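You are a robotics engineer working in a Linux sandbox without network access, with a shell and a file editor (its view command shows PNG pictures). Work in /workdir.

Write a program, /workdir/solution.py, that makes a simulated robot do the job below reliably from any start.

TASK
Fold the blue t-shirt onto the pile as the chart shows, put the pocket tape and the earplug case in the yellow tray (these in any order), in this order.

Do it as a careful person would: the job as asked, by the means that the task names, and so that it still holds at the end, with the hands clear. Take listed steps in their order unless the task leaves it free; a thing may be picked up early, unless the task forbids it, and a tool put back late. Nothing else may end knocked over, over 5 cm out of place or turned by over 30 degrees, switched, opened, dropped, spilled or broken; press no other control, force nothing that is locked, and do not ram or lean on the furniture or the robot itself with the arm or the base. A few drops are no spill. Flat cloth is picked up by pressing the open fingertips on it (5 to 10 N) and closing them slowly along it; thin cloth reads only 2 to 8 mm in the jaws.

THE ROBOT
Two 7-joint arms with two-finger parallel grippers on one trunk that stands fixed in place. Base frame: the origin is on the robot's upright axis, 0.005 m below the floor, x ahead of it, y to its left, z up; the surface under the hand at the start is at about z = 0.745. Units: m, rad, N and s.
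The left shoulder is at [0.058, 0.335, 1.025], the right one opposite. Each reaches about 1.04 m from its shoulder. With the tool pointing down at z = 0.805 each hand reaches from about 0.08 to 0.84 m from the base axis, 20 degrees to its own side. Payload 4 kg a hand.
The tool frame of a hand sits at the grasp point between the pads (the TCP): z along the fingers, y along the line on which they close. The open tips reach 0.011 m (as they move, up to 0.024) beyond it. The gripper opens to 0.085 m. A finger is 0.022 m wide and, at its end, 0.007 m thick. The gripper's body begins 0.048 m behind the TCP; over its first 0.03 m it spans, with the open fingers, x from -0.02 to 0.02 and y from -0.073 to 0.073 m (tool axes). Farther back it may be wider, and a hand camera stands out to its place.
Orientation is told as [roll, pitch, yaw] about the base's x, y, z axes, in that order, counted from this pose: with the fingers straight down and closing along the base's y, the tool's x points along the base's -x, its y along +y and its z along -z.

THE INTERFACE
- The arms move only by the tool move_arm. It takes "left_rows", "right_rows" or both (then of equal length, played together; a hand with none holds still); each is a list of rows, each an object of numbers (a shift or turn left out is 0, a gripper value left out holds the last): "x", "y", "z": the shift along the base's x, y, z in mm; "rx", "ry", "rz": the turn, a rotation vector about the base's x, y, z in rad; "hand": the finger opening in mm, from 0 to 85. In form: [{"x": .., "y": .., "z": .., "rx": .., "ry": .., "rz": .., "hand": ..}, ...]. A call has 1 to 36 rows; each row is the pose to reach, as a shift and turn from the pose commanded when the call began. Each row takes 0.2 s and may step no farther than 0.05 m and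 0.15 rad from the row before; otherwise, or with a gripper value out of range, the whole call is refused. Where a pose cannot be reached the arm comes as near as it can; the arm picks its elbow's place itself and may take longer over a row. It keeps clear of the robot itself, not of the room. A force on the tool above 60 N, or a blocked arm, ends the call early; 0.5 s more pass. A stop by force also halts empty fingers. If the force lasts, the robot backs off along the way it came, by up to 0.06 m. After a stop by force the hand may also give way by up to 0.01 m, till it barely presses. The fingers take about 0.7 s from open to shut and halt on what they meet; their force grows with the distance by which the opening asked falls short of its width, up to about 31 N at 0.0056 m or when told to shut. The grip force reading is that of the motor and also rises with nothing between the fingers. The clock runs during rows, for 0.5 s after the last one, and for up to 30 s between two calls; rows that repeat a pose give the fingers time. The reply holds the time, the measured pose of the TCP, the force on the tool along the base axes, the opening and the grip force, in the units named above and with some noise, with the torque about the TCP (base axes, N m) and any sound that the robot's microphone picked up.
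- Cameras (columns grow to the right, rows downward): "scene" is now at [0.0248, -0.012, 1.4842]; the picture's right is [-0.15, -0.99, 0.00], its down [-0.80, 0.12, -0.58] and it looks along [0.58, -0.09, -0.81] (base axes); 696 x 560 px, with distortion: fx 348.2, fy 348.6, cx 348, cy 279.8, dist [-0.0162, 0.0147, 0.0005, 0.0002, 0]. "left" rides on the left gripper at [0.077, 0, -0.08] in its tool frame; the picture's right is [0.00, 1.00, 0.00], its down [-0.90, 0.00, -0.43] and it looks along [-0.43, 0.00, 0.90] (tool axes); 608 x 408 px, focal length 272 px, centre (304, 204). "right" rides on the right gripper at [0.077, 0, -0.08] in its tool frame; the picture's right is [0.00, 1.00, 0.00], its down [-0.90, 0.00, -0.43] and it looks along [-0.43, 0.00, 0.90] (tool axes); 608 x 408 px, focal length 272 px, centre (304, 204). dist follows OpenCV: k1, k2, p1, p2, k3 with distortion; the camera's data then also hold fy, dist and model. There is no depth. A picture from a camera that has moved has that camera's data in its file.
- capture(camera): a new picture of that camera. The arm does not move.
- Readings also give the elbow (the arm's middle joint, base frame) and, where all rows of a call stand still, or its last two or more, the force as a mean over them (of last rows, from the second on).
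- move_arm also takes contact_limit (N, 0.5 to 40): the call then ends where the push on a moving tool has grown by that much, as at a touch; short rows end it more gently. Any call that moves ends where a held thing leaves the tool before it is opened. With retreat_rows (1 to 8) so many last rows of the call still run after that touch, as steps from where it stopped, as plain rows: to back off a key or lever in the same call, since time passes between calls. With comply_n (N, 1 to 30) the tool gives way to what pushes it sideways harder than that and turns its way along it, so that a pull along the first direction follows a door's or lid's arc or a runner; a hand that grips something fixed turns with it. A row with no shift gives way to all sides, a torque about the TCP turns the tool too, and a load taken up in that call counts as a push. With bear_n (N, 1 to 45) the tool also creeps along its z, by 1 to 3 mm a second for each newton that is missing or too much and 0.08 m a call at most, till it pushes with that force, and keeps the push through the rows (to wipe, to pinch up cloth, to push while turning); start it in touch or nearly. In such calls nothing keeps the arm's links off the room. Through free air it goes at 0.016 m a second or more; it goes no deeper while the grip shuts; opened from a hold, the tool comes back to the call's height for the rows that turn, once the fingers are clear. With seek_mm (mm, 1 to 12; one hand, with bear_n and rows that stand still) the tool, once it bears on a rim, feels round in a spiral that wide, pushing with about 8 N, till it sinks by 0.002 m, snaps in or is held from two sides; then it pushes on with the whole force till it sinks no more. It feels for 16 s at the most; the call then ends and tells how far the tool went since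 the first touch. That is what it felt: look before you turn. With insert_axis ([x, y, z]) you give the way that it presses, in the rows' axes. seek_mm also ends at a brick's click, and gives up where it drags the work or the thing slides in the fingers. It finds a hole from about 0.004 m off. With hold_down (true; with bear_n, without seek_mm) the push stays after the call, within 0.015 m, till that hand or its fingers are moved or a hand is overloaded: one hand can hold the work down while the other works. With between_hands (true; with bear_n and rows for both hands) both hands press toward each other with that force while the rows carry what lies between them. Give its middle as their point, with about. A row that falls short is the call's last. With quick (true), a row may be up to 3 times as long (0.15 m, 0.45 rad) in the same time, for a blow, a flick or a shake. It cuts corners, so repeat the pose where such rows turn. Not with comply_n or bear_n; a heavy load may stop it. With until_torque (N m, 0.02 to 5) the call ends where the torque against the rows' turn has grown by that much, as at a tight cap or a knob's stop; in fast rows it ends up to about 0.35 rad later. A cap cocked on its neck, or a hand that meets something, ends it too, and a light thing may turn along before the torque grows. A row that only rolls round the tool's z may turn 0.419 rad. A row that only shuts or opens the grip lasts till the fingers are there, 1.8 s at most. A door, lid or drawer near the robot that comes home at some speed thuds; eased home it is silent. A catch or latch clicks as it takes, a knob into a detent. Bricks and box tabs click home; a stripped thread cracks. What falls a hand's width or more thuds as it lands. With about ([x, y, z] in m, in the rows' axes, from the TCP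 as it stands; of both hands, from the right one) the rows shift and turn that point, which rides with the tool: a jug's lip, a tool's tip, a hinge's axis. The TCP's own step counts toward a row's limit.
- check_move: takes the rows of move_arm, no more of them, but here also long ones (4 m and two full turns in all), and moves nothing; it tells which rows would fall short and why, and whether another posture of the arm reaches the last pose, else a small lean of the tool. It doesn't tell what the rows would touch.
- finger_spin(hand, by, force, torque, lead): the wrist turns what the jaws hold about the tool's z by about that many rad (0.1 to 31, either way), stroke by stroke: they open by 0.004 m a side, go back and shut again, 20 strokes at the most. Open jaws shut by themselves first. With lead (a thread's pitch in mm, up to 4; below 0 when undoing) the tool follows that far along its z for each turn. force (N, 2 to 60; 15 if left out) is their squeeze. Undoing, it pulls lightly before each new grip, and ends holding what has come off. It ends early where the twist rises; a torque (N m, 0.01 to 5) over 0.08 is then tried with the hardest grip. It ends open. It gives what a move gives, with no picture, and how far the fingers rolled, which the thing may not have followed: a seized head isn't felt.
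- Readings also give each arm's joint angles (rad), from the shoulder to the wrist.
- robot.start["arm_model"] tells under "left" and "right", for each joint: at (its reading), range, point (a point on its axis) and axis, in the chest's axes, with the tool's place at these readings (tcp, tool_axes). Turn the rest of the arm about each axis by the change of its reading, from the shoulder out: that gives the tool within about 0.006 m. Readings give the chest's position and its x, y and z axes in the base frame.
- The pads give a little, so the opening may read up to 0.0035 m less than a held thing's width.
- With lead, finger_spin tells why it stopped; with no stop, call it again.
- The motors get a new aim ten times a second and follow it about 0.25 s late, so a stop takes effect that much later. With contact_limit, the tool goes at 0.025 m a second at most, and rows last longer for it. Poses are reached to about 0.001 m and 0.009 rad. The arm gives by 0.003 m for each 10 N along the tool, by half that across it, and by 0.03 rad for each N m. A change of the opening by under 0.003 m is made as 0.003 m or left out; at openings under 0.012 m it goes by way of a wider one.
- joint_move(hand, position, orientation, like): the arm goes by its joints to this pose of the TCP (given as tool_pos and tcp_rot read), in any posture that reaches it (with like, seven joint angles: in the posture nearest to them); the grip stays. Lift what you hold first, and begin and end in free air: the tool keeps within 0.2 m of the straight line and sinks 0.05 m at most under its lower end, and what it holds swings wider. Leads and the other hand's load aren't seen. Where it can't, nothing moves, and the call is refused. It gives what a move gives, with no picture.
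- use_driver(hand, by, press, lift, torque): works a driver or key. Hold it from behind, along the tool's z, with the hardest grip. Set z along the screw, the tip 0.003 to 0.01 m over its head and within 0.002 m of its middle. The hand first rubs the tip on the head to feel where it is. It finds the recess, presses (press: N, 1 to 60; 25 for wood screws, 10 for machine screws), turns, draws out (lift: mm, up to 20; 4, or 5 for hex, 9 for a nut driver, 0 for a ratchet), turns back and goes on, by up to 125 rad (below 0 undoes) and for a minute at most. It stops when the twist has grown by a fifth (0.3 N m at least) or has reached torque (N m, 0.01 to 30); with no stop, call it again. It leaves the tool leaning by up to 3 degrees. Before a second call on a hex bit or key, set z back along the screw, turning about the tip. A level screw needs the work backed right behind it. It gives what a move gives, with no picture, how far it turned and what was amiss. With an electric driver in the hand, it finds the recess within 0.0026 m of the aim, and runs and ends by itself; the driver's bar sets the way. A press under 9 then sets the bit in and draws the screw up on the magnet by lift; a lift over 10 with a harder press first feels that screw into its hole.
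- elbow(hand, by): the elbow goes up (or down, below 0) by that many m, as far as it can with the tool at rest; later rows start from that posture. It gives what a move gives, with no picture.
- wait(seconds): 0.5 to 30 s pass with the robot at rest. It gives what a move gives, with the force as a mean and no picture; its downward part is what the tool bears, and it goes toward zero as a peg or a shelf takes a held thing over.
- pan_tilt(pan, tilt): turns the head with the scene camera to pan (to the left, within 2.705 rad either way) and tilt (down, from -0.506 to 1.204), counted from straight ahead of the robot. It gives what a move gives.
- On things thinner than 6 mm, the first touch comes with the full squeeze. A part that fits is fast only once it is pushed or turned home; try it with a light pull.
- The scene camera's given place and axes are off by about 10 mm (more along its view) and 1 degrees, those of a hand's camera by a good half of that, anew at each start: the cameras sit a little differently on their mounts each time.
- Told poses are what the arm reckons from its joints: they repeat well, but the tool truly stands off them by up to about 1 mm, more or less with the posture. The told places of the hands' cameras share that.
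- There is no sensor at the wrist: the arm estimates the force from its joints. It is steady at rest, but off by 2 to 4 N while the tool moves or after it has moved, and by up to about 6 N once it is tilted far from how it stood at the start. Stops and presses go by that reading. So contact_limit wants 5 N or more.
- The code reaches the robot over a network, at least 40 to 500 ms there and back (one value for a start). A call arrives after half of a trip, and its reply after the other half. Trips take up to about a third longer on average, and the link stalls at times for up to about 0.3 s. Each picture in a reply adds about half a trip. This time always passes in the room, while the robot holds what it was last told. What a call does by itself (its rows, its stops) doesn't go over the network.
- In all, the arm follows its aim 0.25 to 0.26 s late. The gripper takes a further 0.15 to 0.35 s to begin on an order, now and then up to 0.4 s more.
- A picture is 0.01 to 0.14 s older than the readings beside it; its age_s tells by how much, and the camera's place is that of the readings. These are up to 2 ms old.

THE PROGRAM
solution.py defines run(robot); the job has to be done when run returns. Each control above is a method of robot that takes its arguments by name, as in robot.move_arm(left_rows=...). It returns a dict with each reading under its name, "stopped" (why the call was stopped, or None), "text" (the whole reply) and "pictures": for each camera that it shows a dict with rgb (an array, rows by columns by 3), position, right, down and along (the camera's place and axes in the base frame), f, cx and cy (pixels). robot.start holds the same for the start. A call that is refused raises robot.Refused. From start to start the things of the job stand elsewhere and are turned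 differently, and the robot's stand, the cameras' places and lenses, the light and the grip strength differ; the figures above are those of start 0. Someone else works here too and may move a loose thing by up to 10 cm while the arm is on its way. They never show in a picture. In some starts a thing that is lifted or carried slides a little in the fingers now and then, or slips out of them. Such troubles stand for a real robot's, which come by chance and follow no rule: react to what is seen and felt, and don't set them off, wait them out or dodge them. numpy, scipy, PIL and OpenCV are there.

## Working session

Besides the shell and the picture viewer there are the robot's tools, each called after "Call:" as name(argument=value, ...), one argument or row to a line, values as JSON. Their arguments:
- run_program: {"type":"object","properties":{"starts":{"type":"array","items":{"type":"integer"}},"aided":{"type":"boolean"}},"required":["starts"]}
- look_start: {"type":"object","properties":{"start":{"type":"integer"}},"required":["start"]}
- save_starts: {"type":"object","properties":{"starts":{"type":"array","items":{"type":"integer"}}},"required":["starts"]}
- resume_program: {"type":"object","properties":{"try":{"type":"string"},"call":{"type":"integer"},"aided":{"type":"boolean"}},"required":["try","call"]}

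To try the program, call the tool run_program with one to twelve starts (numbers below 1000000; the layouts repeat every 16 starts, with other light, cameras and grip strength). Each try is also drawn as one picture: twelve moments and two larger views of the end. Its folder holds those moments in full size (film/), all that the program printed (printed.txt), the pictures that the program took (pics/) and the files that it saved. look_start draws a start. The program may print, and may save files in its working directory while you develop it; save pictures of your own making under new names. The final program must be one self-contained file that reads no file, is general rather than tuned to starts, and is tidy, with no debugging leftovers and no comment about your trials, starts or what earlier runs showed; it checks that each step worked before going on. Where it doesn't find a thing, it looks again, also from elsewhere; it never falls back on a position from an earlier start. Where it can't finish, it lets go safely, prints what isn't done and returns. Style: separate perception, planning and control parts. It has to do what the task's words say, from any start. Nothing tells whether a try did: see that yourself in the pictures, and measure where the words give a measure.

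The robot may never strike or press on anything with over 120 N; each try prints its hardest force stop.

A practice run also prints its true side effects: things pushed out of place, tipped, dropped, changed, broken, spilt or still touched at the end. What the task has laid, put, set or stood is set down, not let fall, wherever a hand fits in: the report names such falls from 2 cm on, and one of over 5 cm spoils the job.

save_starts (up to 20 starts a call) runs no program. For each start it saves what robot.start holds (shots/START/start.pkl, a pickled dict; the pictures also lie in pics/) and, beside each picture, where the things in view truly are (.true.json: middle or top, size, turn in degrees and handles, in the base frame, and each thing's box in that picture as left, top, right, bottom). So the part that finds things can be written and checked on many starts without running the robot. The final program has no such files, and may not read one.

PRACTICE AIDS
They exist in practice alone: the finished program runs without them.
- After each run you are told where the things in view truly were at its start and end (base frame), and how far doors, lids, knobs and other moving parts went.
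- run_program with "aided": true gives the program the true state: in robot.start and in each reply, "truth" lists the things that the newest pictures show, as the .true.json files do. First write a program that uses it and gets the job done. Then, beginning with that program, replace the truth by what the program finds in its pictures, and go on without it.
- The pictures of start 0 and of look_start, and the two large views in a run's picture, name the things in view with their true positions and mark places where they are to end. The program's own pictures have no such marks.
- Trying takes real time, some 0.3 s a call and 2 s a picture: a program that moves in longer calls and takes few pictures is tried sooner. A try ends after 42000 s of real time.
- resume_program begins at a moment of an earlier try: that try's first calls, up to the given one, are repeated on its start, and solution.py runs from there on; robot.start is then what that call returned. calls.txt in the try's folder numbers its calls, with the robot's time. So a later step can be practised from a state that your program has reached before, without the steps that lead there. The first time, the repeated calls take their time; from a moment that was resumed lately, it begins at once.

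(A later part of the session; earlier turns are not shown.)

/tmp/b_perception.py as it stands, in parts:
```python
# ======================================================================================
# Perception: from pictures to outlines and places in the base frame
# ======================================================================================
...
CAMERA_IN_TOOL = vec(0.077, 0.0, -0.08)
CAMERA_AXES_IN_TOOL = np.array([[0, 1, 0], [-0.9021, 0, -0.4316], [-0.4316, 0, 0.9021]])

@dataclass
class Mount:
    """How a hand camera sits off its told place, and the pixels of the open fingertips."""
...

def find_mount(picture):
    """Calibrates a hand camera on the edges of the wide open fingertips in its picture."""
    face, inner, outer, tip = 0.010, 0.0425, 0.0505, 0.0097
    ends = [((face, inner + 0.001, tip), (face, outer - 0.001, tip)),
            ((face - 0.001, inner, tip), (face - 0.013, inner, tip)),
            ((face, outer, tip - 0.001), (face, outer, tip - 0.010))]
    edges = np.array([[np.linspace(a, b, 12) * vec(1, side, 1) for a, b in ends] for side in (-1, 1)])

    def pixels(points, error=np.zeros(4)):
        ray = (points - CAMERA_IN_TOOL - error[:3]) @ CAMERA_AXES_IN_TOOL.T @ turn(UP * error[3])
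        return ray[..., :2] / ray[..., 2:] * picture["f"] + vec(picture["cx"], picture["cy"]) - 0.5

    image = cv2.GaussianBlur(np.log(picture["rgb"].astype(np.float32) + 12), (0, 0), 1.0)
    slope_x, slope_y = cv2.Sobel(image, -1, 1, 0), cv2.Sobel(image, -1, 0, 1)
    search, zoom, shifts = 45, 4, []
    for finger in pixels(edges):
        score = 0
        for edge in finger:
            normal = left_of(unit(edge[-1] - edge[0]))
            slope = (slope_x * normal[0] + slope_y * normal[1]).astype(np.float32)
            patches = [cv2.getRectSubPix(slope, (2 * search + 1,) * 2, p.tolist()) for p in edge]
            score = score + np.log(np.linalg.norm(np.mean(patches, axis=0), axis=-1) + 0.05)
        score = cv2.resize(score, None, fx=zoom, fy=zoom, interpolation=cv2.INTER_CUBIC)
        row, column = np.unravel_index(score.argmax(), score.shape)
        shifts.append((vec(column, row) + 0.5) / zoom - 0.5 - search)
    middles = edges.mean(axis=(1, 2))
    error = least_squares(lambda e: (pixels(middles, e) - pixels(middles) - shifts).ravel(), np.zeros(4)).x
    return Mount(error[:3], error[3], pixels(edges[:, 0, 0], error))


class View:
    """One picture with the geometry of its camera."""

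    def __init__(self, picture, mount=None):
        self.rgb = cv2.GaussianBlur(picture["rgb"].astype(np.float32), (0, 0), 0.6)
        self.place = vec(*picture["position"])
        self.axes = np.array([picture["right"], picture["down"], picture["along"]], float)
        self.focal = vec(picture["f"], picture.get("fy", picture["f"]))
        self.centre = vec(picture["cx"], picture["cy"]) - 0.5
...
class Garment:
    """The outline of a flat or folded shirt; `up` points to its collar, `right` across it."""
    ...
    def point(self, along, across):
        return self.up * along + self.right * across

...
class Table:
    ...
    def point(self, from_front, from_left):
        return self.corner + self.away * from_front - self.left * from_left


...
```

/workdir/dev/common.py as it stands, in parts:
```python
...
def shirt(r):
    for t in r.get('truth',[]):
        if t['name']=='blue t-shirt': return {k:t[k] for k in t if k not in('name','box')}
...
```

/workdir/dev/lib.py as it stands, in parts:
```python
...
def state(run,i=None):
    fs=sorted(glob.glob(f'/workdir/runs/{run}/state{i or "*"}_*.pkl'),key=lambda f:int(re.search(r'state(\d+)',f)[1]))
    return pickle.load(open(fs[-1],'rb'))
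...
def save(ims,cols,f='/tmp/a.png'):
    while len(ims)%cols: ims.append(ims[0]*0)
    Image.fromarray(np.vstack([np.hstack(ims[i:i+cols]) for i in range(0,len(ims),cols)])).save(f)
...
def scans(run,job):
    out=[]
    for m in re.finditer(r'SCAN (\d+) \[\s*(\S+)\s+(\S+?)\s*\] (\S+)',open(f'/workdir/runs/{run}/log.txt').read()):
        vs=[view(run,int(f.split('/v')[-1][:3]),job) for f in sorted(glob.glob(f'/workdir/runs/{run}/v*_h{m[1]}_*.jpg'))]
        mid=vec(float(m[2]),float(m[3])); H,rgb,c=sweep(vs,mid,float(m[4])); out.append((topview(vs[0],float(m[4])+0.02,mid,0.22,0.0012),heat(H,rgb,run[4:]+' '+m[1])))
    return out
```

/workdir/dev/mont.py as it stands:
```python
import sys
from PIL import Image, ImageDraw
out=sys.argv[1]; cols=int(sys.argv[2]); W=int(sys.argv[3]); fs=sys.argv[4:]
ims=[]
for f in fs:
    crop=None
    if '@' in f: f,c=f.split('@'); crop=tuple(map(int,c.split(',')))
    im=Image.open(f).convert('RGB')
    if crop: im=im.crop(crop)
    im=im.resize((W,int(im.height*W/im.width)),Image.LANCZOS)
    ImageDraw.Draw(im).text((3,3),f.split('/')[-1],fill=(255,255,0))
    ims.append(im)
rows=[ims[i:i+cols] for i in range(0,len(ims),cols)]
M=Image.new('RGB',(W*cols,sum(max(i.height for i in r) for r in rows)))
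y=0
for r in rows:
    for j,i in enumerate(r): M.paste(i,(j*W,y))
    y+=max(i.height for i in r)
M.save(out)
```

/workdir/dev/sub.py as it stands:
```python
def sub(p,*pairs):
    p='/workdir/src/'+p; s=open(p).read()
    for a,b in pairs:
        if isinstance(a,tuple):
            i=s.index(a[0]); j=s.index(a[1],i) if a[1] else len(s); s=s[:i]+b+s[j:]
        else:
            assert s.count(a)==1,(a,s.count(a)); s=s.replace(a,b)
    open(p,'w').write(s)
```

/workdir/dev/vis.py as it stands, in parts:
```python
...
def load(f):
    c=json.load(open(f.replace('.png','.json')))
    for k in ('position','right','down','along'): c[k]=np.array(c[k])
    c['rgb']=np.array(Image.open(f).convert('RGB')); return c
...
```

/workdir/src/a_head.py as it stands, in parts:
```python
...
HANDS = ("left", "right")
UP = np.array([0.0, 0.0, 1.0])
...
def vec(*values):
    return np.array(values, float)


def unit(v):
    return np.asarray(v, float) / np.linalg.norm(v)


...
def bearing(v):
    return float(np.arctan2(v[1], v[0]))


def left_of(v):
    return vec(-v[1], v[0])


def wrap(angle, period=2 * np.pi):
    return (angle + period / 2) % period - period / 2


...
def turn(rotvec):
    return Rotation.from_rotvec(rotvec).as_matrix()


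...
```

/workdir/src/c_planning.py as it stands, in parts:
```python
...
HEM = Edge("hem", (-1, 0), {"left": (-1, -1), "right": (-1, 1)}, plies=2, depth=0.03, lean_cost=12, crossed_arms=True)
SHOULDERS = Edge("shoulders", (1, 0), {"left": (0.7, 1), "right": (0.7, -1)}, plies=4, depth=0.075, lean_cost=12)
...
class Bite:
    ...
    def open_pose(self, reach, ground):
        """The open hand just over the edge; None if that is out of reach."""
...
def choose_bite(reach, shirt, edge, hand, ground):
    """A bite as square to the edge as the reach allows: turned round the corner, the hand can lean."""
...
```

View /tmp/a.png

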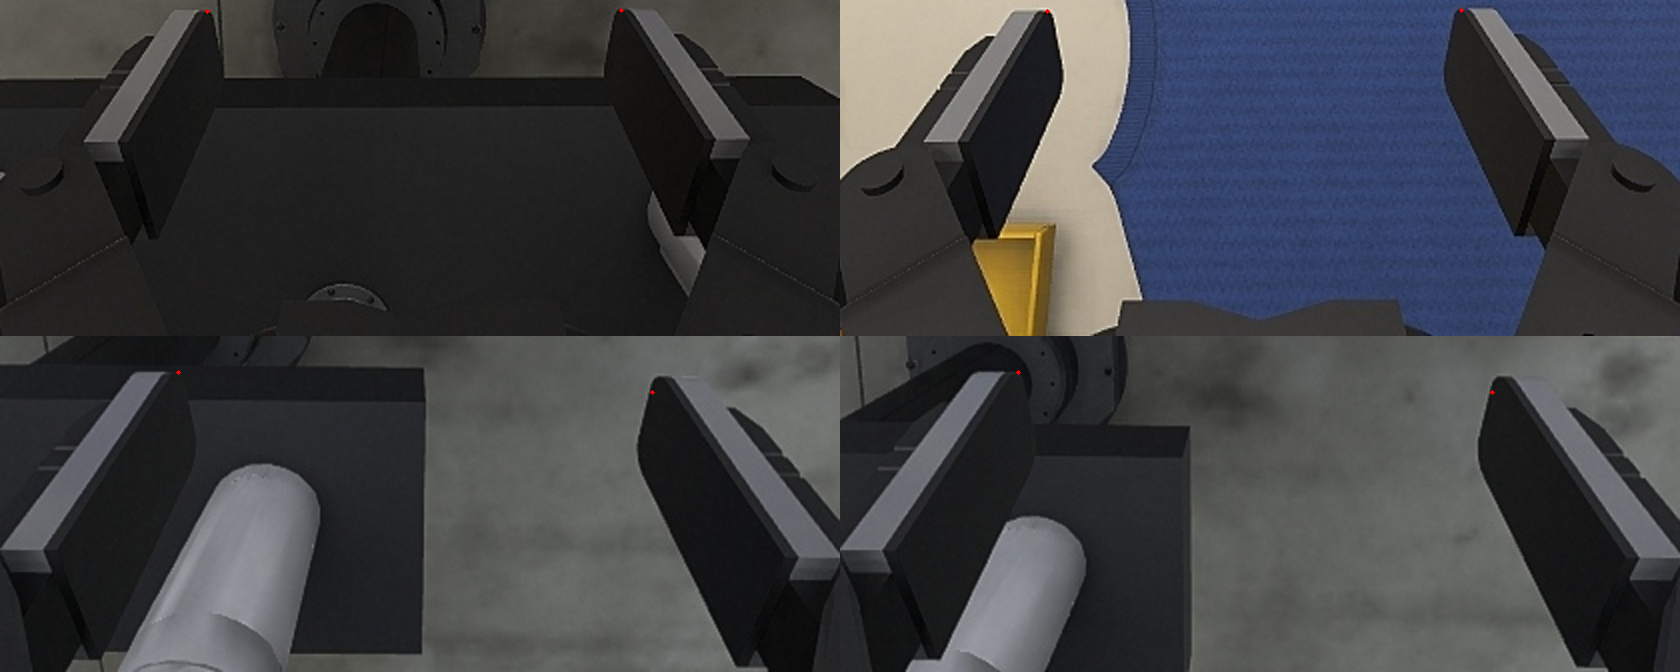

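```bash
cd /workdir && cat > /tmp/p.py <<'E'
exec(open('/workdir/dev/lib.py').read())
def pic(f):
    p=json.load(open(f[:-4]+'.json')); p['rgb']=np.array(Image.open(f).convert('RGB')); return p
p=pic('/workdir/runs/022_start53/pics/000_right.png'); print({k:v for k,v in p.items() if k!='rgb'})
ims=[cv2.resize(p['rgb'][230:,80:530],None,fx=3,fy=3,interpolation=cv2.INTER_CUBIC)]
run='022_start48'; j=state(run,1)
f=sorted(glob.glob(f'/workdir/runs/{run}/v*_s1_left.jpg'))[1]; im=np.array(Image.open(f)); m=j.arms.mount['left']
q=pickle.load(open(f.split('_s1')[0]+'.pkl','rb'))
im=cv2.resize(im[230:,80:530],None,fx=3,fy=3,interpolation=cv2.INTER_CUBIC)
def px(P):
    ray=(P-CAMERA_IN_TOOL-m.shift)@CAMERA_AXES_IN_TOOL.T@turn(UP*m.roll); return ray[:2]/ray[2]*q['f']+vec(q['cx'],q['cy'])-0.5
for s in (-1,1):
  for P in [(0.010,y,z) for y in (0.0425,0.0445,0.0505) for z in (0.0097,0,-0.01,-0.02,-0.025)]:
    cv2.circle(im,tuple(np.round((px(vec(*P)*[1,s,1])+0.5-[80,230])*3-0.5).astype(int).tolist()),2,(255,0,0),-1)
save(ims+[im],1)
print(len(glob.glob('/workdir/shots/*/start.pkl')),len(glob.glob('/workdir/runs/*/pics/000_right.png')))
E
python3 /tmp/p.py
```

```text
{'position': [0.4017, -0.2593, 1.1059], 'right': [0.0012, 1.0, 0.0004], 'down': [0.9015, -0.0012, 0.4329], 'along': [0.4329, -0.0001, -0.9015], 'f': 271.9, 'cx': 304.0, 'cy': 204.0, 'age_s': 0.031}
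36 41
```

View /tmp/a.png

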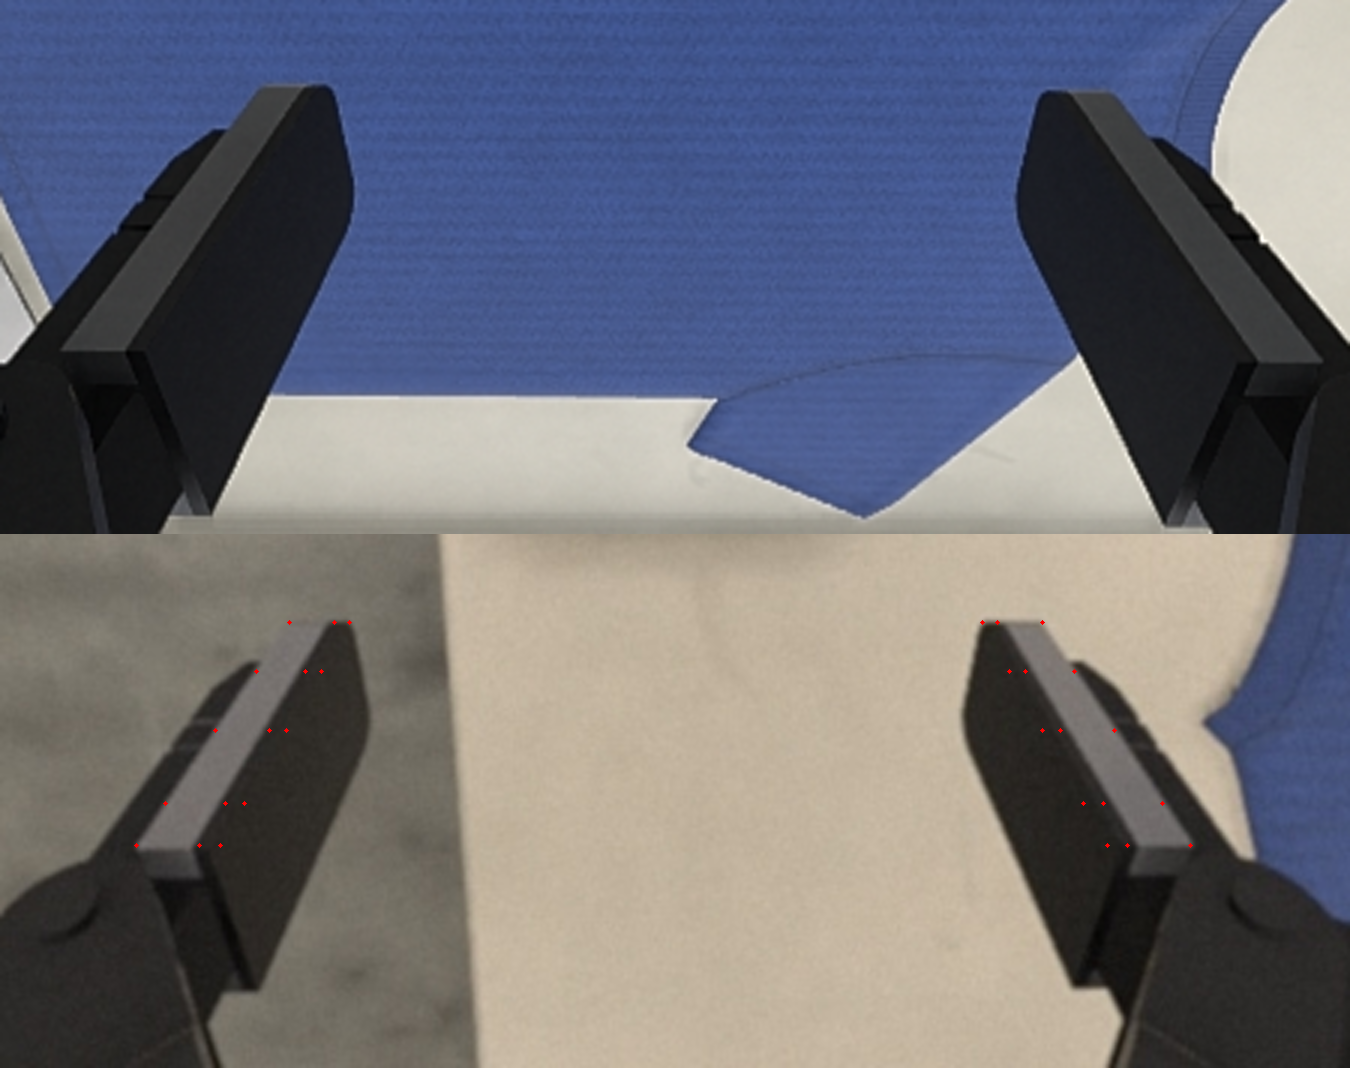

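```bash
cd /workdir && cp -r src old/src_v3 && cat > /tmp/e.py <<'E'
exec(open('/workdir/dev/sub.py').read())
sub('b_perception.py',(('def find_mount','class View'),'''def match_edges(image, edges, search):
    """The shift in pixels that best lays some straight edges on those of an image."""
    slope_x, slope_y = cv2.Sobel(image, -1, 1, 0), cv2.Sobel(image, -1, 0, 1)
    score, zoom = 0, 4
    for edge in edges:
        normal = left_of(unit(edge[-1] - edge[0]))
        slope = (slope_x * normal[0] + slope_y * normal[1]).astype(np.float32)
        patches = [cv2.getRectSubPix(slope, (2 * search + 1,) * 2, p.tolist()) for p in edge]
        score = score + np.log(np.linalg.norm(np.mean(patches, axis=0), axis=-1) + 0.05)
    score = cv2.resize(score, None, fx=zoom, fy=zoom, interpolation=cv2.INTER_CUBIC)
    row, column = np.unravel_index(score.argmax(), score.shape)
    return (vec(column, row) + 0.5) / zoom - 0.5 - search


def find_mount(picture):
    """Calibrates a hand camera on the edges of the wide open fingertips in its picture."""
    face, inner, outer, tip = 0.010, 0.0425, 0.0505, 0.0097
    ends = [((face, inner + 0.001, tip), (face, outer - 0.001, tip)),
            ((face - 0.001, inner, tip), (face - 0.013, inner, tip)),
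            ((face, outer, tip - 0.001), (face, outer, tip - 0.010)),
            ((-face, inner, tip - 0.003), (-face, inner, tip - 0.020))]
    edges = np.array([[np.linspace(a, b, 12) * vec(1, side, 1) for a, b in ends] for side in (-1, 1)])

    def pixels(points, error):
        ray = (points - CAMERA_IN_TOOL - error[:3]) @ CAMERA_AXES_IN_TOOL.T @ turn(UP * error[3])
        return ray[..., :2] / ray[..., 2:] * picture["f"] + vec(picture["cx"], picture["cy"]) - 0.5

    middles, error = edges.mean(axis=(1, 2)), np.zeros(4)
    for blur, search in ((2.5, 45), (1.5, 20), (1.0, 5)):
        image = cv2.GaussianBlur(np.log(picture["rgb"].astype(np.float32) + 12), (0, 0), blur)
        found = pixels(middles, error) + [match_edges(image, finger, search) for finger in pixels(edges, error)]
        error = least_squares(lambda e: (pixels(middles, e) - found).ravel(), error).x
    return Mount(error[:3], error[3], pixels(edges[:, 0, 0], error))


'''))
E
python3 /tmp/e.py; cat > /tmp/p.py <<'E'
exec(open('/workdir/dev/lib.py').read())
old={}; exec(''.join(open(f).read() for f in sorted(glob.glob('/workdir/old/src_v3/[ab]*.py'))).replace('@dataclass\nclass Mount','@dataclass\nclass Mount'),old:=dict(__name__='sol'))
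def pic(f):
    p=json.load(open(f[:-4]+'.json')); p['rgb']=np.array(Image.open(f).convert('RGB')); return p
P=[(f.split('/')[-2]+h,pickle.load(open(f,'rb'))['pictures'][h]) for f in glob.glob('/workdir/shots/*/start.pkl') for h in HANDS]
P+=[(f,pic(f)) for h in HANDS for f in glob.glob(f'/workdir/runs/022*/pics/000_{h}.png')]
v=lambda m:np.r_[m.shift*1e3,np.degrees(m.roll)]
A=np.array([[v(find_mount(p)),v(old['find_mount'](p))] for n,p in P])
print('new std',A[:,0].std(0),'mean',A[:,0].mean(0),'max',np.abs(A[:,0]).max(0)); print('old std',A[:,1].std(0),'mean',A[:,1].mean(0),np.abs(A[:,1]).max(0)); print('median diff',np.median(A[:,0]-A[:,1],0))
for (n,p),a in zip(P,A):
    if np.abs(a[0]-a[1]).max()>1.0: print(n,a[0],a[1])
for d in sorted(glob.glob('/workdir/runs/022*')):
  for h in HANDS:
    R=[]
    for f in sorted(glob.glob(d+f'/v*_s[012]_{h}.jpg'))[:8]:
        q=pickle.load(open(f.rsplit('_s',1)[0]+'.pkl','rb')); q['rgb']=np.array(Image.open(f)); R.append(v(find_mount(q)))
    R=np.array(R); m=np.median(R,0); print(d[-2:],h,m,'start-med',v(find_mount(pic(d+f'/pics/000_{h}.png')))-m,'bad',(np.abs(R-m).max(1)>1.2).sum())
E
python3 /tmp/p.py
```

```text
new std [4.128 3.642 5.46  0.389] mean [ 0.03  -0.166  0.403 -0.042] max [11.782  8.829 13.43   0.955]
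old std [4.    3.729 4.957 1.21 ] mean [ 0.288 -0.048  0.342  0.066] [11.316 10.361 11.818 10.599]
median diff [-0.232 -0.004  0.268 -0.001]
23right [ 9.853  0.773 -7.745 -0.   ] [ 8.831  0.763 -6.129  0.   ]
11right [-6.925  4.859  4.4   -0.354] [-4.434  5.058  3.057  1.658]
29left [ 0.004 -2.656  2.221 -0.371] [ 4.177 -5.378 -3.178 -0.193]
22left [ 4.367 -3.061 -8.298 -0.342] [-1.413 10.361 11.818 10.599]
10left [-0.538  8.829  9.401  0.29 ] [-0.076  8.709  8.355  0.23 ]
10right [-7.58  -5.081  7.914 -0.513] [-5.514 -5.027  6.628 -2.285]
12left [-11.782   3.575   9.881  -0.33 ] [-11.316   3.316   8.467  -0.055]
4left [ 0.35  -5.098 13.43  -0.954] [ 3.686 -3.642  9.619 -1.388]
/workdir/runs/022_start52/pics/000_right.png [  5.45   -1.871 -12.487  -0.355] [  4.378  -1.695 -10.449  -0.341]
/workdir/runs/022_start53/pics/000_right.png [-7.107 -1.902 10.375 -0.447] [-4.479 -2.175  9.007 -2.528]
/workdir/runs/022_start58/pics/000_right.png [ 10.465   4.831 -11.271   0.572] [ 9.512  4.427 -9.278  0.345]
48 left [-0.331  0.814  0.88  -0.094] start-med [ 0.601 -0.018 -0.09   0.094] bad 2
48 right [-0.133  1.964 -1.542  0.128] start-med [0.028 0.172 0.15  0.191] bad 1
49 left [-1.276 -5.878  5.454 -0.569] start-med [ 0.06   0.043  0.147 -0.03 ] bad 1
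49 right [ 3.816  6.261 -1.743 -0.388] start-med [-0.156  0.109  0.5    0.13 ] bad 1
52 left [-0.771 -1.081  1.075 -0.062] start-med [ 0.107 -0.234  0.052 -0.187] bad 2
52 right [  5.227  -2.004 -12.343  -0.389] start-med [ 0.224  0.133 -0.144  0.035] bad 2
53 left [-2.221 -1.148 -5.847  0.328] start-med [ 0.035  0.01  -0.322 -0.065] bad 2
53 right [-7.364 -1.911 10.343 -0.446] start-med [ 0.257  0.009  0.032 -0.   ] bad 2
54 left [-2.686  2.594 -6.891 -0.561] start-med [ 0.267 -0.199 -0.109 -0.1  ] bad 3
54 right [ 0.513 -1.256  7.198 -0.416] start-med [ 0.121  0.     0.001 -0.119] bad 4
56 left [-1.254 -4.231  9.295 -0.289] start-med [ 0.175 -0.072  0.071 -0.   ] bad 3
56 right [-5.337 -6.805  0.624  0.276] start-med [ 0.179 -0.006  0.142 -0.031] bad 0
57 left [-12.311   3.119  13.206   0.257] start-med [ 12.71   -0.079 -15.179  -0.193] bad 8
57 right [-2.601 -3.924  3.226  0.191] start-med [ 0.134 -0.026 -0.05   0.113] bad 3
58 left [-0.393 -7.367  2.572 -0.494] start-med [-0.039 -0.245  0.086 -0.307] bad 1
58 right [ 10.169   4.769 -11.004   0.429] start-med [ 0.296  0.062 -0.267  0.143] bad 3
59 left [ 4.782 -5.584 -0.316  0.032] start-med [ 0.076  0.073  0.338 -0.032] bad 4
59 right [-2.82  -1.691  2.759  0.183] start-med [ 0.457 -0.062 -0.155  0.   ] bad 3
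61 left [ 4.437 -1.047 -0.084 -0.45 ] start-med [ 0.182  0.068 -0.004 -0.   ] bad 0
61 right [-3.6   -3.513  3.247 -0.485] start-med [0.155 0.072 0.076 0.123] bad 1
62 left [ 4.49  -1.518 -3.533  0.562] start-med [ 0.229 -0.238 -0.058 -0.231] bad 1
62 right [ 2.085 -0.086  4.544 -0.061] start-med [ 0.335  0.097 -0.153  0.245] bad 2
63 left [ 8.192  1.574 -8.417  0.417] start-med [-0.039 -0.256  0.344 -0.139] bad 3
63 right [-1.556  5.893 -4.437 -0.683] start-med [0.091 0.059 0.044 0.163] bad 1
```

```bash
cd /workdir && cat > dev/tips.py <<'E'
exec(open('/workdir/dev/lib.py').read())
def pic(f):
    p=json.load(open(f[:-4]+'.json')); p['rgb']=np.array(Image.open(f).convert('RGB')); return p
P=[(f.split('/')[-2]+h[0],pickle.load(open(f,'rb'))['pictures'][h]) for f in glob.glob('/workdir/shots/*/start.pkl') for h in HANDS] if len(sys.argv)<3 else []
P+=[(f.split('/')[-3][9:]+h[0],pic(f)) for h in HANDS for f in glob.glob(f'/workdir/runs/{sys.argv[1]}*/pics/000_{h}.png')]
ims=[]
for n,p in P:
    m=find_mount(p); c=[]
    for t in m.tips:
        im=cv2.resize(cv2.getRectSubPix(p['rgb'],(41,41),t.tolist()),None,fx=2,fy=2,interpolation=cv2.INTER_CUBIC); cv2.circle(im,(41,41),1,(255,0,0),-1); c.append(im)
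    im=np.hstack(c); cv2.putText(im,n,(2,12),0,0.4,(255,255,0)); ims.append(im)
save(ims,8)
E
python3 dev/tips.py 022
```

```text
(no output)
```

View /tmp/a.png

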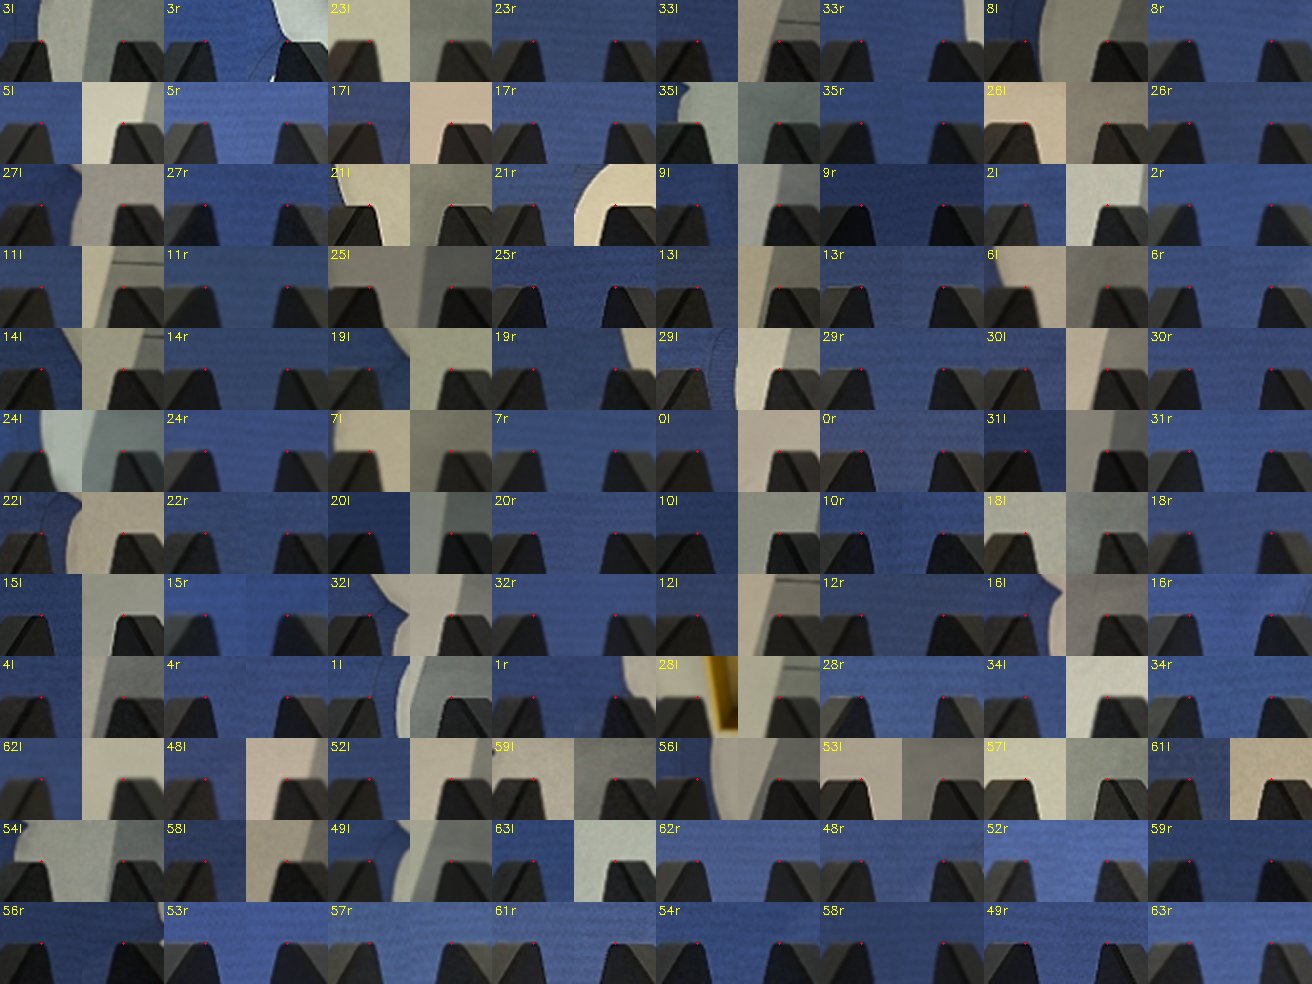

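```bash
cd /workdir && cat > /tmp/p.py <<'E'
exec(open('/workdir/dev/lib.py').read())
for d in sorted(glob.glob('/workdir/runs/022*')):
    run=d.split('/')[-1]
    if not glob.glob(d+'/state5_*'): continue
    log=open(d+'/log.txt').read().split('=== STEP 4')[1].split('=== STEP 5')[0]
    if run[-2:] in('58',): print(re.sub(r' q \[.*| real=\d+','',log.split('  seen')[0])[-3600:])
    j=state(run,4); s=j.scene; j5=state(run,5)
    sh=Garment(s.shirt.outline+s.shirt.up*((j5.scene.shirt.outline@s.shirt.up).max()-s.shirt.top),s.shirt.up)
    o=[]
    for h in HANDS:
        b=choose_bite(j.arms.reach[h],sh,HEM,h,s.ground); p=b.open_pose(j.arms.reach[h],s.ground)
        o+=[h[0],p.tip[:2],'swing %.0f lean %.2f'%(np.degrees(wrap(bearing(b.outward)-bearing(-sh.up))),p.lean)]
    sh=j5.scene.shirt; sh=Garment(sh.outline+sh.up*(0.25-sh.point(sh.top,sh.sides.mean())[1]),sh.up)
    for h in HANDS:
        b=choose_bite(j.arms.reach[h],sh,SHOULDERS,h,s.ground); p=b.open_pose(j.arms.reach[h],s.ground)
        o+=['| sh',h[0],'swing %.0f lean %.2f'%(np.degrees(wrap(bearing(b.outward)-bearing(sh.up))),p.lean)]
    print(run[-2:],*o)
E
python3 /tmp/p.py; python3 dev/mont.py /tmp/a.png 6 260 $(for h in left right; do for s in 48 52 53 57 58 62; do ls runs/022_start$s/v*_f4scoop_$h.jpg | tail -1; done; done | sed 's/$/@154,130,454,408/')
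```

```text
48 l [ 0.402 -0.309] swing -25 lean 0.14 r [ 0.624 -0.299] swing 0 lean 0.00 | sh l swing 0 lean 0.00 | sh r swing 0 lean 0.00
49 l [ 0.385 -0.265] swing 0 lean 0.00 r [ 0.612 -0.291] swing 0 lean 0.00 | sh l swing 0 lean 0.00 | sh r swing 0 lean 0.00
52 l [ 0.416 -0.297] swing -25 lean 0.14 r [ 0.647 -0.287] swing 0 lean 0.00 | sh l swing 0 lean 0.00 | sh r swing 0 lean 0.00
53 l [ 0.406 -0.337] swing -40 lean 0.18 r [ 0.654 -0.323] swing 0 lean 0.00 | sh l swing 0 lean 0.00 | sh r swing 0 lean 0.00
56 l [ 0.4   -0.296] swing -15 lean 0.12 r [ 0.643 -0.315] swing 0 lean 0.00 | sh l swing 0 lean 0.00 | sh r swing 0 lean 0.00
57 l [ 0.405 -0.305] swing -25 lean 0.14 r [ 0.617 -0.287] swing 0 lean 0.00 | sh l swing 0 lean 0.00 | sh r swing 0 lean 0.00
 fold_hem_up
127 move_arm t=240.1 {'left_rows': 14}
      l [0.5301, 0.2362, 0.8735] F [1.0, 0.0, 0.5] w 0.0605 g 0.0
128 move_arm t=242.3 {'left_rows': 4}
      l [0.5308, 0.2363, 0.7642] F [0.9, 1.1, -0.6] w 0.0605 g 0.0
129 move_arm t=243.5 {'left_rows': 3, 'bear_n': 5}
      l [0.5315, 0.2364, 0.7601] F [1.2, 0.8, 4.8] w 0.0607 g 0.9
130 move_arm t=244.7 {'left_rows': 3, 'bear_n': 5}
      l [0.5318, 0.2363, 0.76] F [1.0, 0.9, 5.6] w 0.0607 g 1.1
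131 move_arm t=246.8 {'left_rows': 7, 'bear_n': 5}
      l [0.5306, 0.3433, 0.7602] F [1.2, -1.0, 4.4] w 0.0607 g 0.7
132 move_arm t=250.8 {'left_rows': 16, 'right_rows': 16}
      l [0.4734, 0.2473, 1.0982] F [0.6, -0.1, -0.5] w 0.0852 g 0.0
      r [0.443, -0.154, 1.1011] F [-0.8, -0.5, -1.3] w 0.0852 g 0.0
133 capture left
134 capture right
135 move_arm t=254.4 {'right_rows': 9}
      r [0.6459, -0.2993, 0.8745] F [-0.4, 1.8, -1.9] w 0.0852 g 0.1
136 move_arm t=255.6 {'right_rows': 3}
      r [0.6467, -0.2977, 0.8266] F [-0.4, -0.8, -0.1] w 0.0852 g 0.0
137 move_arm t=259.4 {'left_rows': 15}
      l [0.4218, -0.3064, 0.8729] F [2.0, 0.7, 0.2] w 0.0852 g 0.0
138 move_arm t=260.4 {'left_rows': 2}
      l [0.4232, -0.3098, 0.8341] F [1.6, 1.3, 3.1] w 0.0852 g 0.8
139 capture left
140 capture right
141 move_arm t=263.5 {'left_rows': 4, 'right_rows': 4}
      l [0.4204, -0.3061, 0.767] F [1.1, 2.4, 3.9] w 0.0379 g 0.1
      r [0.6507, -0.3006, 0.766] F [0.6, 0.4, -0.8] w 0.0379 g 0.3
142 move_arm t=264.7 {'left_rows': 3, 'right_rows': 3, 'bear_n': 7}
      l [0.4198, -0.3072, 0.7662] F [-0.5, 2.3, 6.7] w 0.0389 g 1.1
      r [0.651, -0.3008, 0.7652] F [-0.6, -0.8, 8.2] w 0.0384 g 1.1
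143 move_arm t=266.5 {'left_rows': 6, 'right_rows': 6, 'bear_n': 7}
      l [0.4262, -0.2953, 0.7674] F [-1.3, 0.7, 8.8] w 0.0053 g 4.0
      r [0.6514, -0.289, 0.7663] F [0.6, -2.3, 5.9] w 0.0077 g 8.9
144 move_arm t=268.9 {'left_rows': 2, 'right_rows': 2}
      l [0.4273, -0.2939, 0.7672] F [1.6, 0.3, 7.1] w 0.0031 g 33.8
      r [0.6509, -0.2868, 0.7669] F [0.4, 0.2, 7.5] w 0.0036 g 33.6
145 move_arm t=269.9 {'left_rows': 2, 'right_rows': 2}
      l [0.4259, -0.2935, 0.7764] F [-1.0, 0.8, -1.6] w 0.0031 g 33.4
      r [0.6507, -0.2899, 0.7766] F [-0.1, -0.1, -1.7] w 0.0036 g 34.0
146 capture left
147 capture right
148 move_arm t=272.7 {'left_rows': 5, 'right_rows': 5}
      l [0.4215, -0.2324, 0.8671] F [0.2, 2.4, -1.5] w 0.0031 g 34.2
      r [0.6502, -0.2276, 0.8665] F [-0.7, 0.2, -1.2] w 0.0036 g 33.7
149 move_arm t=278.9 {'left_rows': 28, 'right_rows': 28}
      l [0.4166, 0.313, 0.7854] F [3.0, -1.4, -1.3] w 0.0029 g 34.0
      r [0.6319, 0.3071, 0.7871] F [0.2, 0.0, 1.6] w 0.0036 g 34.0
150 move_arm t=281.2 {'left_rows': 8, 'right_rows': 8}
      l [0.3981, 0.3523, 0.8313] F [0.9, 1.9, -0.6] w 0.0199 g 0.0
      r [0.6291, 0.348, 0.8335] F [1.2, -0.7, -1.0] w 0.0197 g 0.0
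151 move_arm t=285.0 {'left_rows': 12, 'right_rows': 12}
      l [0.4725, 0.3993, 1.0998] F [0.4, -0.1, -1.6] w 0.0852 g 0.1
      r [0.4412, -0.0002, 1.1013] F [0.1, 0.0, -1.5] w 0.0852 g 0.0
152 capture left
153 capture right

58 l [ 0.426 -0.292] swing -30 lean 0.10 r [ 0.64  -0.283] swing 0 lean 0.00 | sh l swing 0 lean 0.00 | sh r swing 0 lean 0.00
59 l [ 0.388 -0.331] swing -25 lean 0.18 r [ 0.617 -0.34 ] swing 0 lean 0.00 | sh l swing 0 lean 0.00 | sh r swing 0 lean 0.00
61 l [ 0.394 -0.31 ] swing -25 lean 0.14 r [ 0.608 -0.308] swing 0 lean 0.00 | sh l swing 0 lean 0.00 | sh r swing 0 lean 0.00
62 l [ 0.419 -0.293] swing -20 lean 0.14 r [ 0.654 -0.298] swing 0 lean 0.00 | sh l swing 0 lean 0.00 | sh r swing 0 lean 0.00
63 l [ 0.395 -0.31 ] swing -25 lean 0.14 r [ 0.628 -0.301] swing 0 lean 0.00 | sh l swing 0 lean 0.00 | sh r swing 0 lean 0.00
```

View /tmp/a.png

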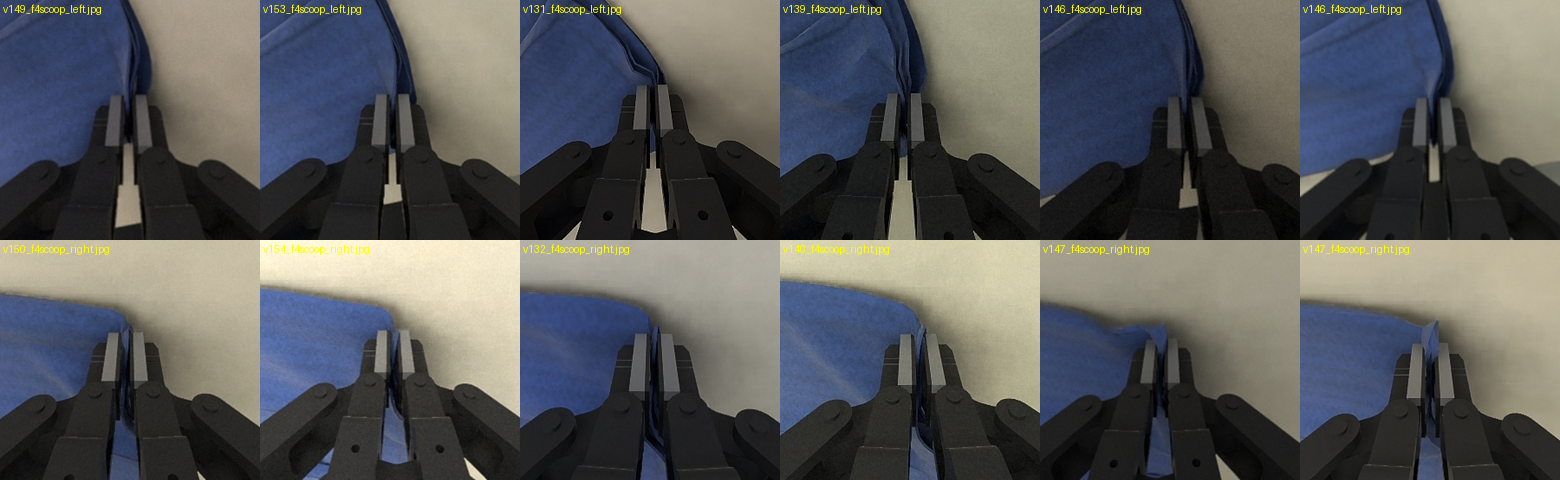

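```bash
cd /workdir && cat > dev/lg.py <<'E'
"""lg.py RUN_start STEP [first last]: a step's calls, one to a line"""
import sys,re
log=open(f'/workdir/runs/{sys.argv[1]}/log.txt').read().split(f'=== STEP {sys.argv[2]}')[1].split('=== STEP')[0].split('  seen')[0]
log=re.sub(r' q \[.*| real=\d+| t=[\d.]+|_rows|\'','',log); log=re.sub(r'\n      ',' | ',log)
a,b=(int(sys.argv[3]),int(sys.argv[4])) if len(sys.argv)>3 else (0,9999)
for l in log.split('\n'):
    m=re.match(r'\d+',l)
    if (m and a<=int(m[0])<=b) or l.startswith('sol.'): print(l.replace('move_arm ','').replace(', ',' ')[:330])
E
python3 dev/lg.py 022_start56 5; python3 dev/lg.py 022_start57 5 | head -9; python3 dev/lg.py 022_start54 3 | tail -14;  python3 dev/mont.py /tmp/a.png 4 380 $(ls runs/022_start56/v*_s4_left.jpg | tail -1) $(ls runs/022_start56/v*_s5_left.jpg | head -3)
```

```text
160 {right: 14} | r [0.5531 0.0584 0.8748] F [0.6 1.5 2.2] w 0.0851 g 0.1
161 {right: 4} | r [0.5533 0.0595 0.774] F [-0.2 -2.1 1.8] w 0.0851 g 0.1
162 {right: 3 bear_n: 5} | r [0.5529 0.0595 0.7705] F [0.3 -0.1 3.3] w 0.0851 g 0.0
163 {right: 3 bear_n: 5} | r [0.5527 0.0594 0.7691] F [0.0 1.0 4.8] w 0.0851 g 0.1
164 {right: 8 bear_n: 5} | r [0.5423 -0.0718 0.7642] F [-0.5 1.7 2.9] w 0.0851 g 0.0
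165 {left: 16 right: 16} | l [0.5217 0.2687 1.1027] F [0.7 0.2 1.3] w 0.0851 g 0.1 | r [0.4476 -0.1307 1.1021] F [0.1 0.9 -0.5] w 0.0851 g 0.1
166 capture left
167 capture right
168 {right: 14} | r [0.5435 0.0445 0.8733] F [-1.4 -0.3 2.9] w 0.0851 g 0.1
169 {right: 4} | r [0.5445 0.0431 0.7742] F [0.2 -0.8 1.4] w 0.0851 g 0.1
170 {right: 3 bear_n: 5} | r [0.5442 0.0437 0.7713] F [1.9 -1.9 1.9] w 0.0851 g 0.0
171 {right: 8 bear_n: 5} | r [0.5344 -0.0844 0.7636] F [-2.1 1.1 2.0] w 0.0851 g 0.2
172 {left: 16 right: 16} | l [0.5246 0.2609 1.1014] F [1.5 -0.6 0.1] w 0.0851 g 0.0 | r [0.4367 -0.1363 1.102] F [0.1 0.6 -0.7] w 0.0851 g 0.1
173 capture left
174 capture right
175 {right: 14} | r [0.5425 -0.0443 0.873] F [-1.4 -0.8 1.7] w 0.0851 g 0.0
176 {right: 4} | r [0.5422 -0.0463 0.7736] F [-0.6 1.1 2.6] w 0.0851 g 0.2
177 {right: 3 bear_n: 5} | r [0.5426 -0.0463 0.7721] F [1.3 1.1 1.4] w 0.0851 g 0.1
178 {right: 3 bear_n: 5} | r [0.5377 -0.0976 0.7689] F [-0.2 2.4 1.6] w 0.0851 g 0.3
179 {left: 16 right: 16} | l [0.536 0.2554 1.1022] F [1.1 -0.1 0.4] w 0.0851 g 0.2 | r [0.4425 -0.1413 1.1025] F [-0.8 -0.9 -0.4] w 0.0851 g 0.2
180 capture left
181 capture right
sol.Unfinished: the shirt does not slide
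182 capture left
183 capture right
184 capture scene
148 {right: 15} | r [0.498 0.079 0.8739] F [0.5 1.4 0.5] w 0.0853 g 0.0
149 {right: 4} | r [0.4985 0.0783 0.7638] F [0.3 2.2 0.8] w 0.0853 g 0.1
150 {right: 3 bear_n: 5} | r [0.4986 0.0779 0.7579] F [-0.2 0.6 0.9] w 0.0853 g 0.2
151 {right: 3 bear_n: 5} | r [0.4992 0.0782 0.7518] F [0.4 1.6 1.2] w 0.0853 g 0.0
152 {right: 3 bear_n: 5} | r [0.4991 0.0783 0.7499] F [-0.3 1.8 2.8] w 0.0853 g 0.0
153 {right: 8 bear_n: 5} | r [0.5074 -0.0607 0.7489] F [0.3 3.6 4.1] w 0.0853 g 0.2
154 {left: 17 right: 17} | l [0.4212 0.2719 1.0912] F [-0.1 1.4 1.2] w 0.0853 g 0.0 | r [0.4233 -0.1276 1.0892] F [0.3 2.3 0.5] w 0.0853 g 0.1
155 capture left
156 capture right
99 {left: 2 right: 2} | l [0.8718 0.1202 0.8329] F [0.9 -2.3 0.4] w 0.0852 g 0.1 | r [0.7492 -0.3995 0.8319] F [-1.3 0.4 2.0] w 0.0852 g 0.5
100 capture left
101 capture right
102 {left: 4 right: 4} | l [0.8682 0.123 0.7705] F [-1.9 -1.8 1.8] w 0.0365 g 0.5 | r [0.7472 -0.3957 0.7676] F [-0.7 0.6 5.2] w 0.036 g 0.1
103 {left: 3 right: 3 bear_n: 7} | l [0.8707 0.1237 0.7699] F [-2.1 1.1 3.9] w 0.0372 g 0.6 | r [0.7475 -0.3955 0.7674] F [-1.0 1.1 5.1] w 0.0365 g 0.5
104 {left: 6 right: 6 bear_n: 7} | l [0.864 0.1137 0.7706] F [3.3 4.2 6.1] w 0.0048 g 3.8 | r [0.7335 -0.3981 0.7677] F [1.3 0.7 6.2] w 0.0031 g 3.7
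105 {left: 2 right: 2} | l [0.8637 0.1133 0.7706] F [1.3 3.0 7.4] w 0.0048 g 2.5 | r [0.7331 -0.398 0.7676] F [0.9 0.1 5.8] w 0.0024 g 24.5
106 {left: 2} | l [0.8635 0.1131 0.7707] F [1.6 2.4 7.5] w 0.0043 g 3.0
107 {left: 2} | l [0.8636 0.1128 0.7707] F [2.2 1.7 6.6] w 0.0048 g 3.1
108 {left: 2 right: 2} | l [0.8594 0.1093 0.7746] F [1.3 -2.7 -3.0] w 0.0043 g 2.8 | r [0.7327 -0.3983 0.7783] F [-0.6 0.4 -0.1] w 0.0024 g 24.4
sol.Unfinished: a move fell short (out of reach)
109 capture left
110 capture right
111 capture scene
```

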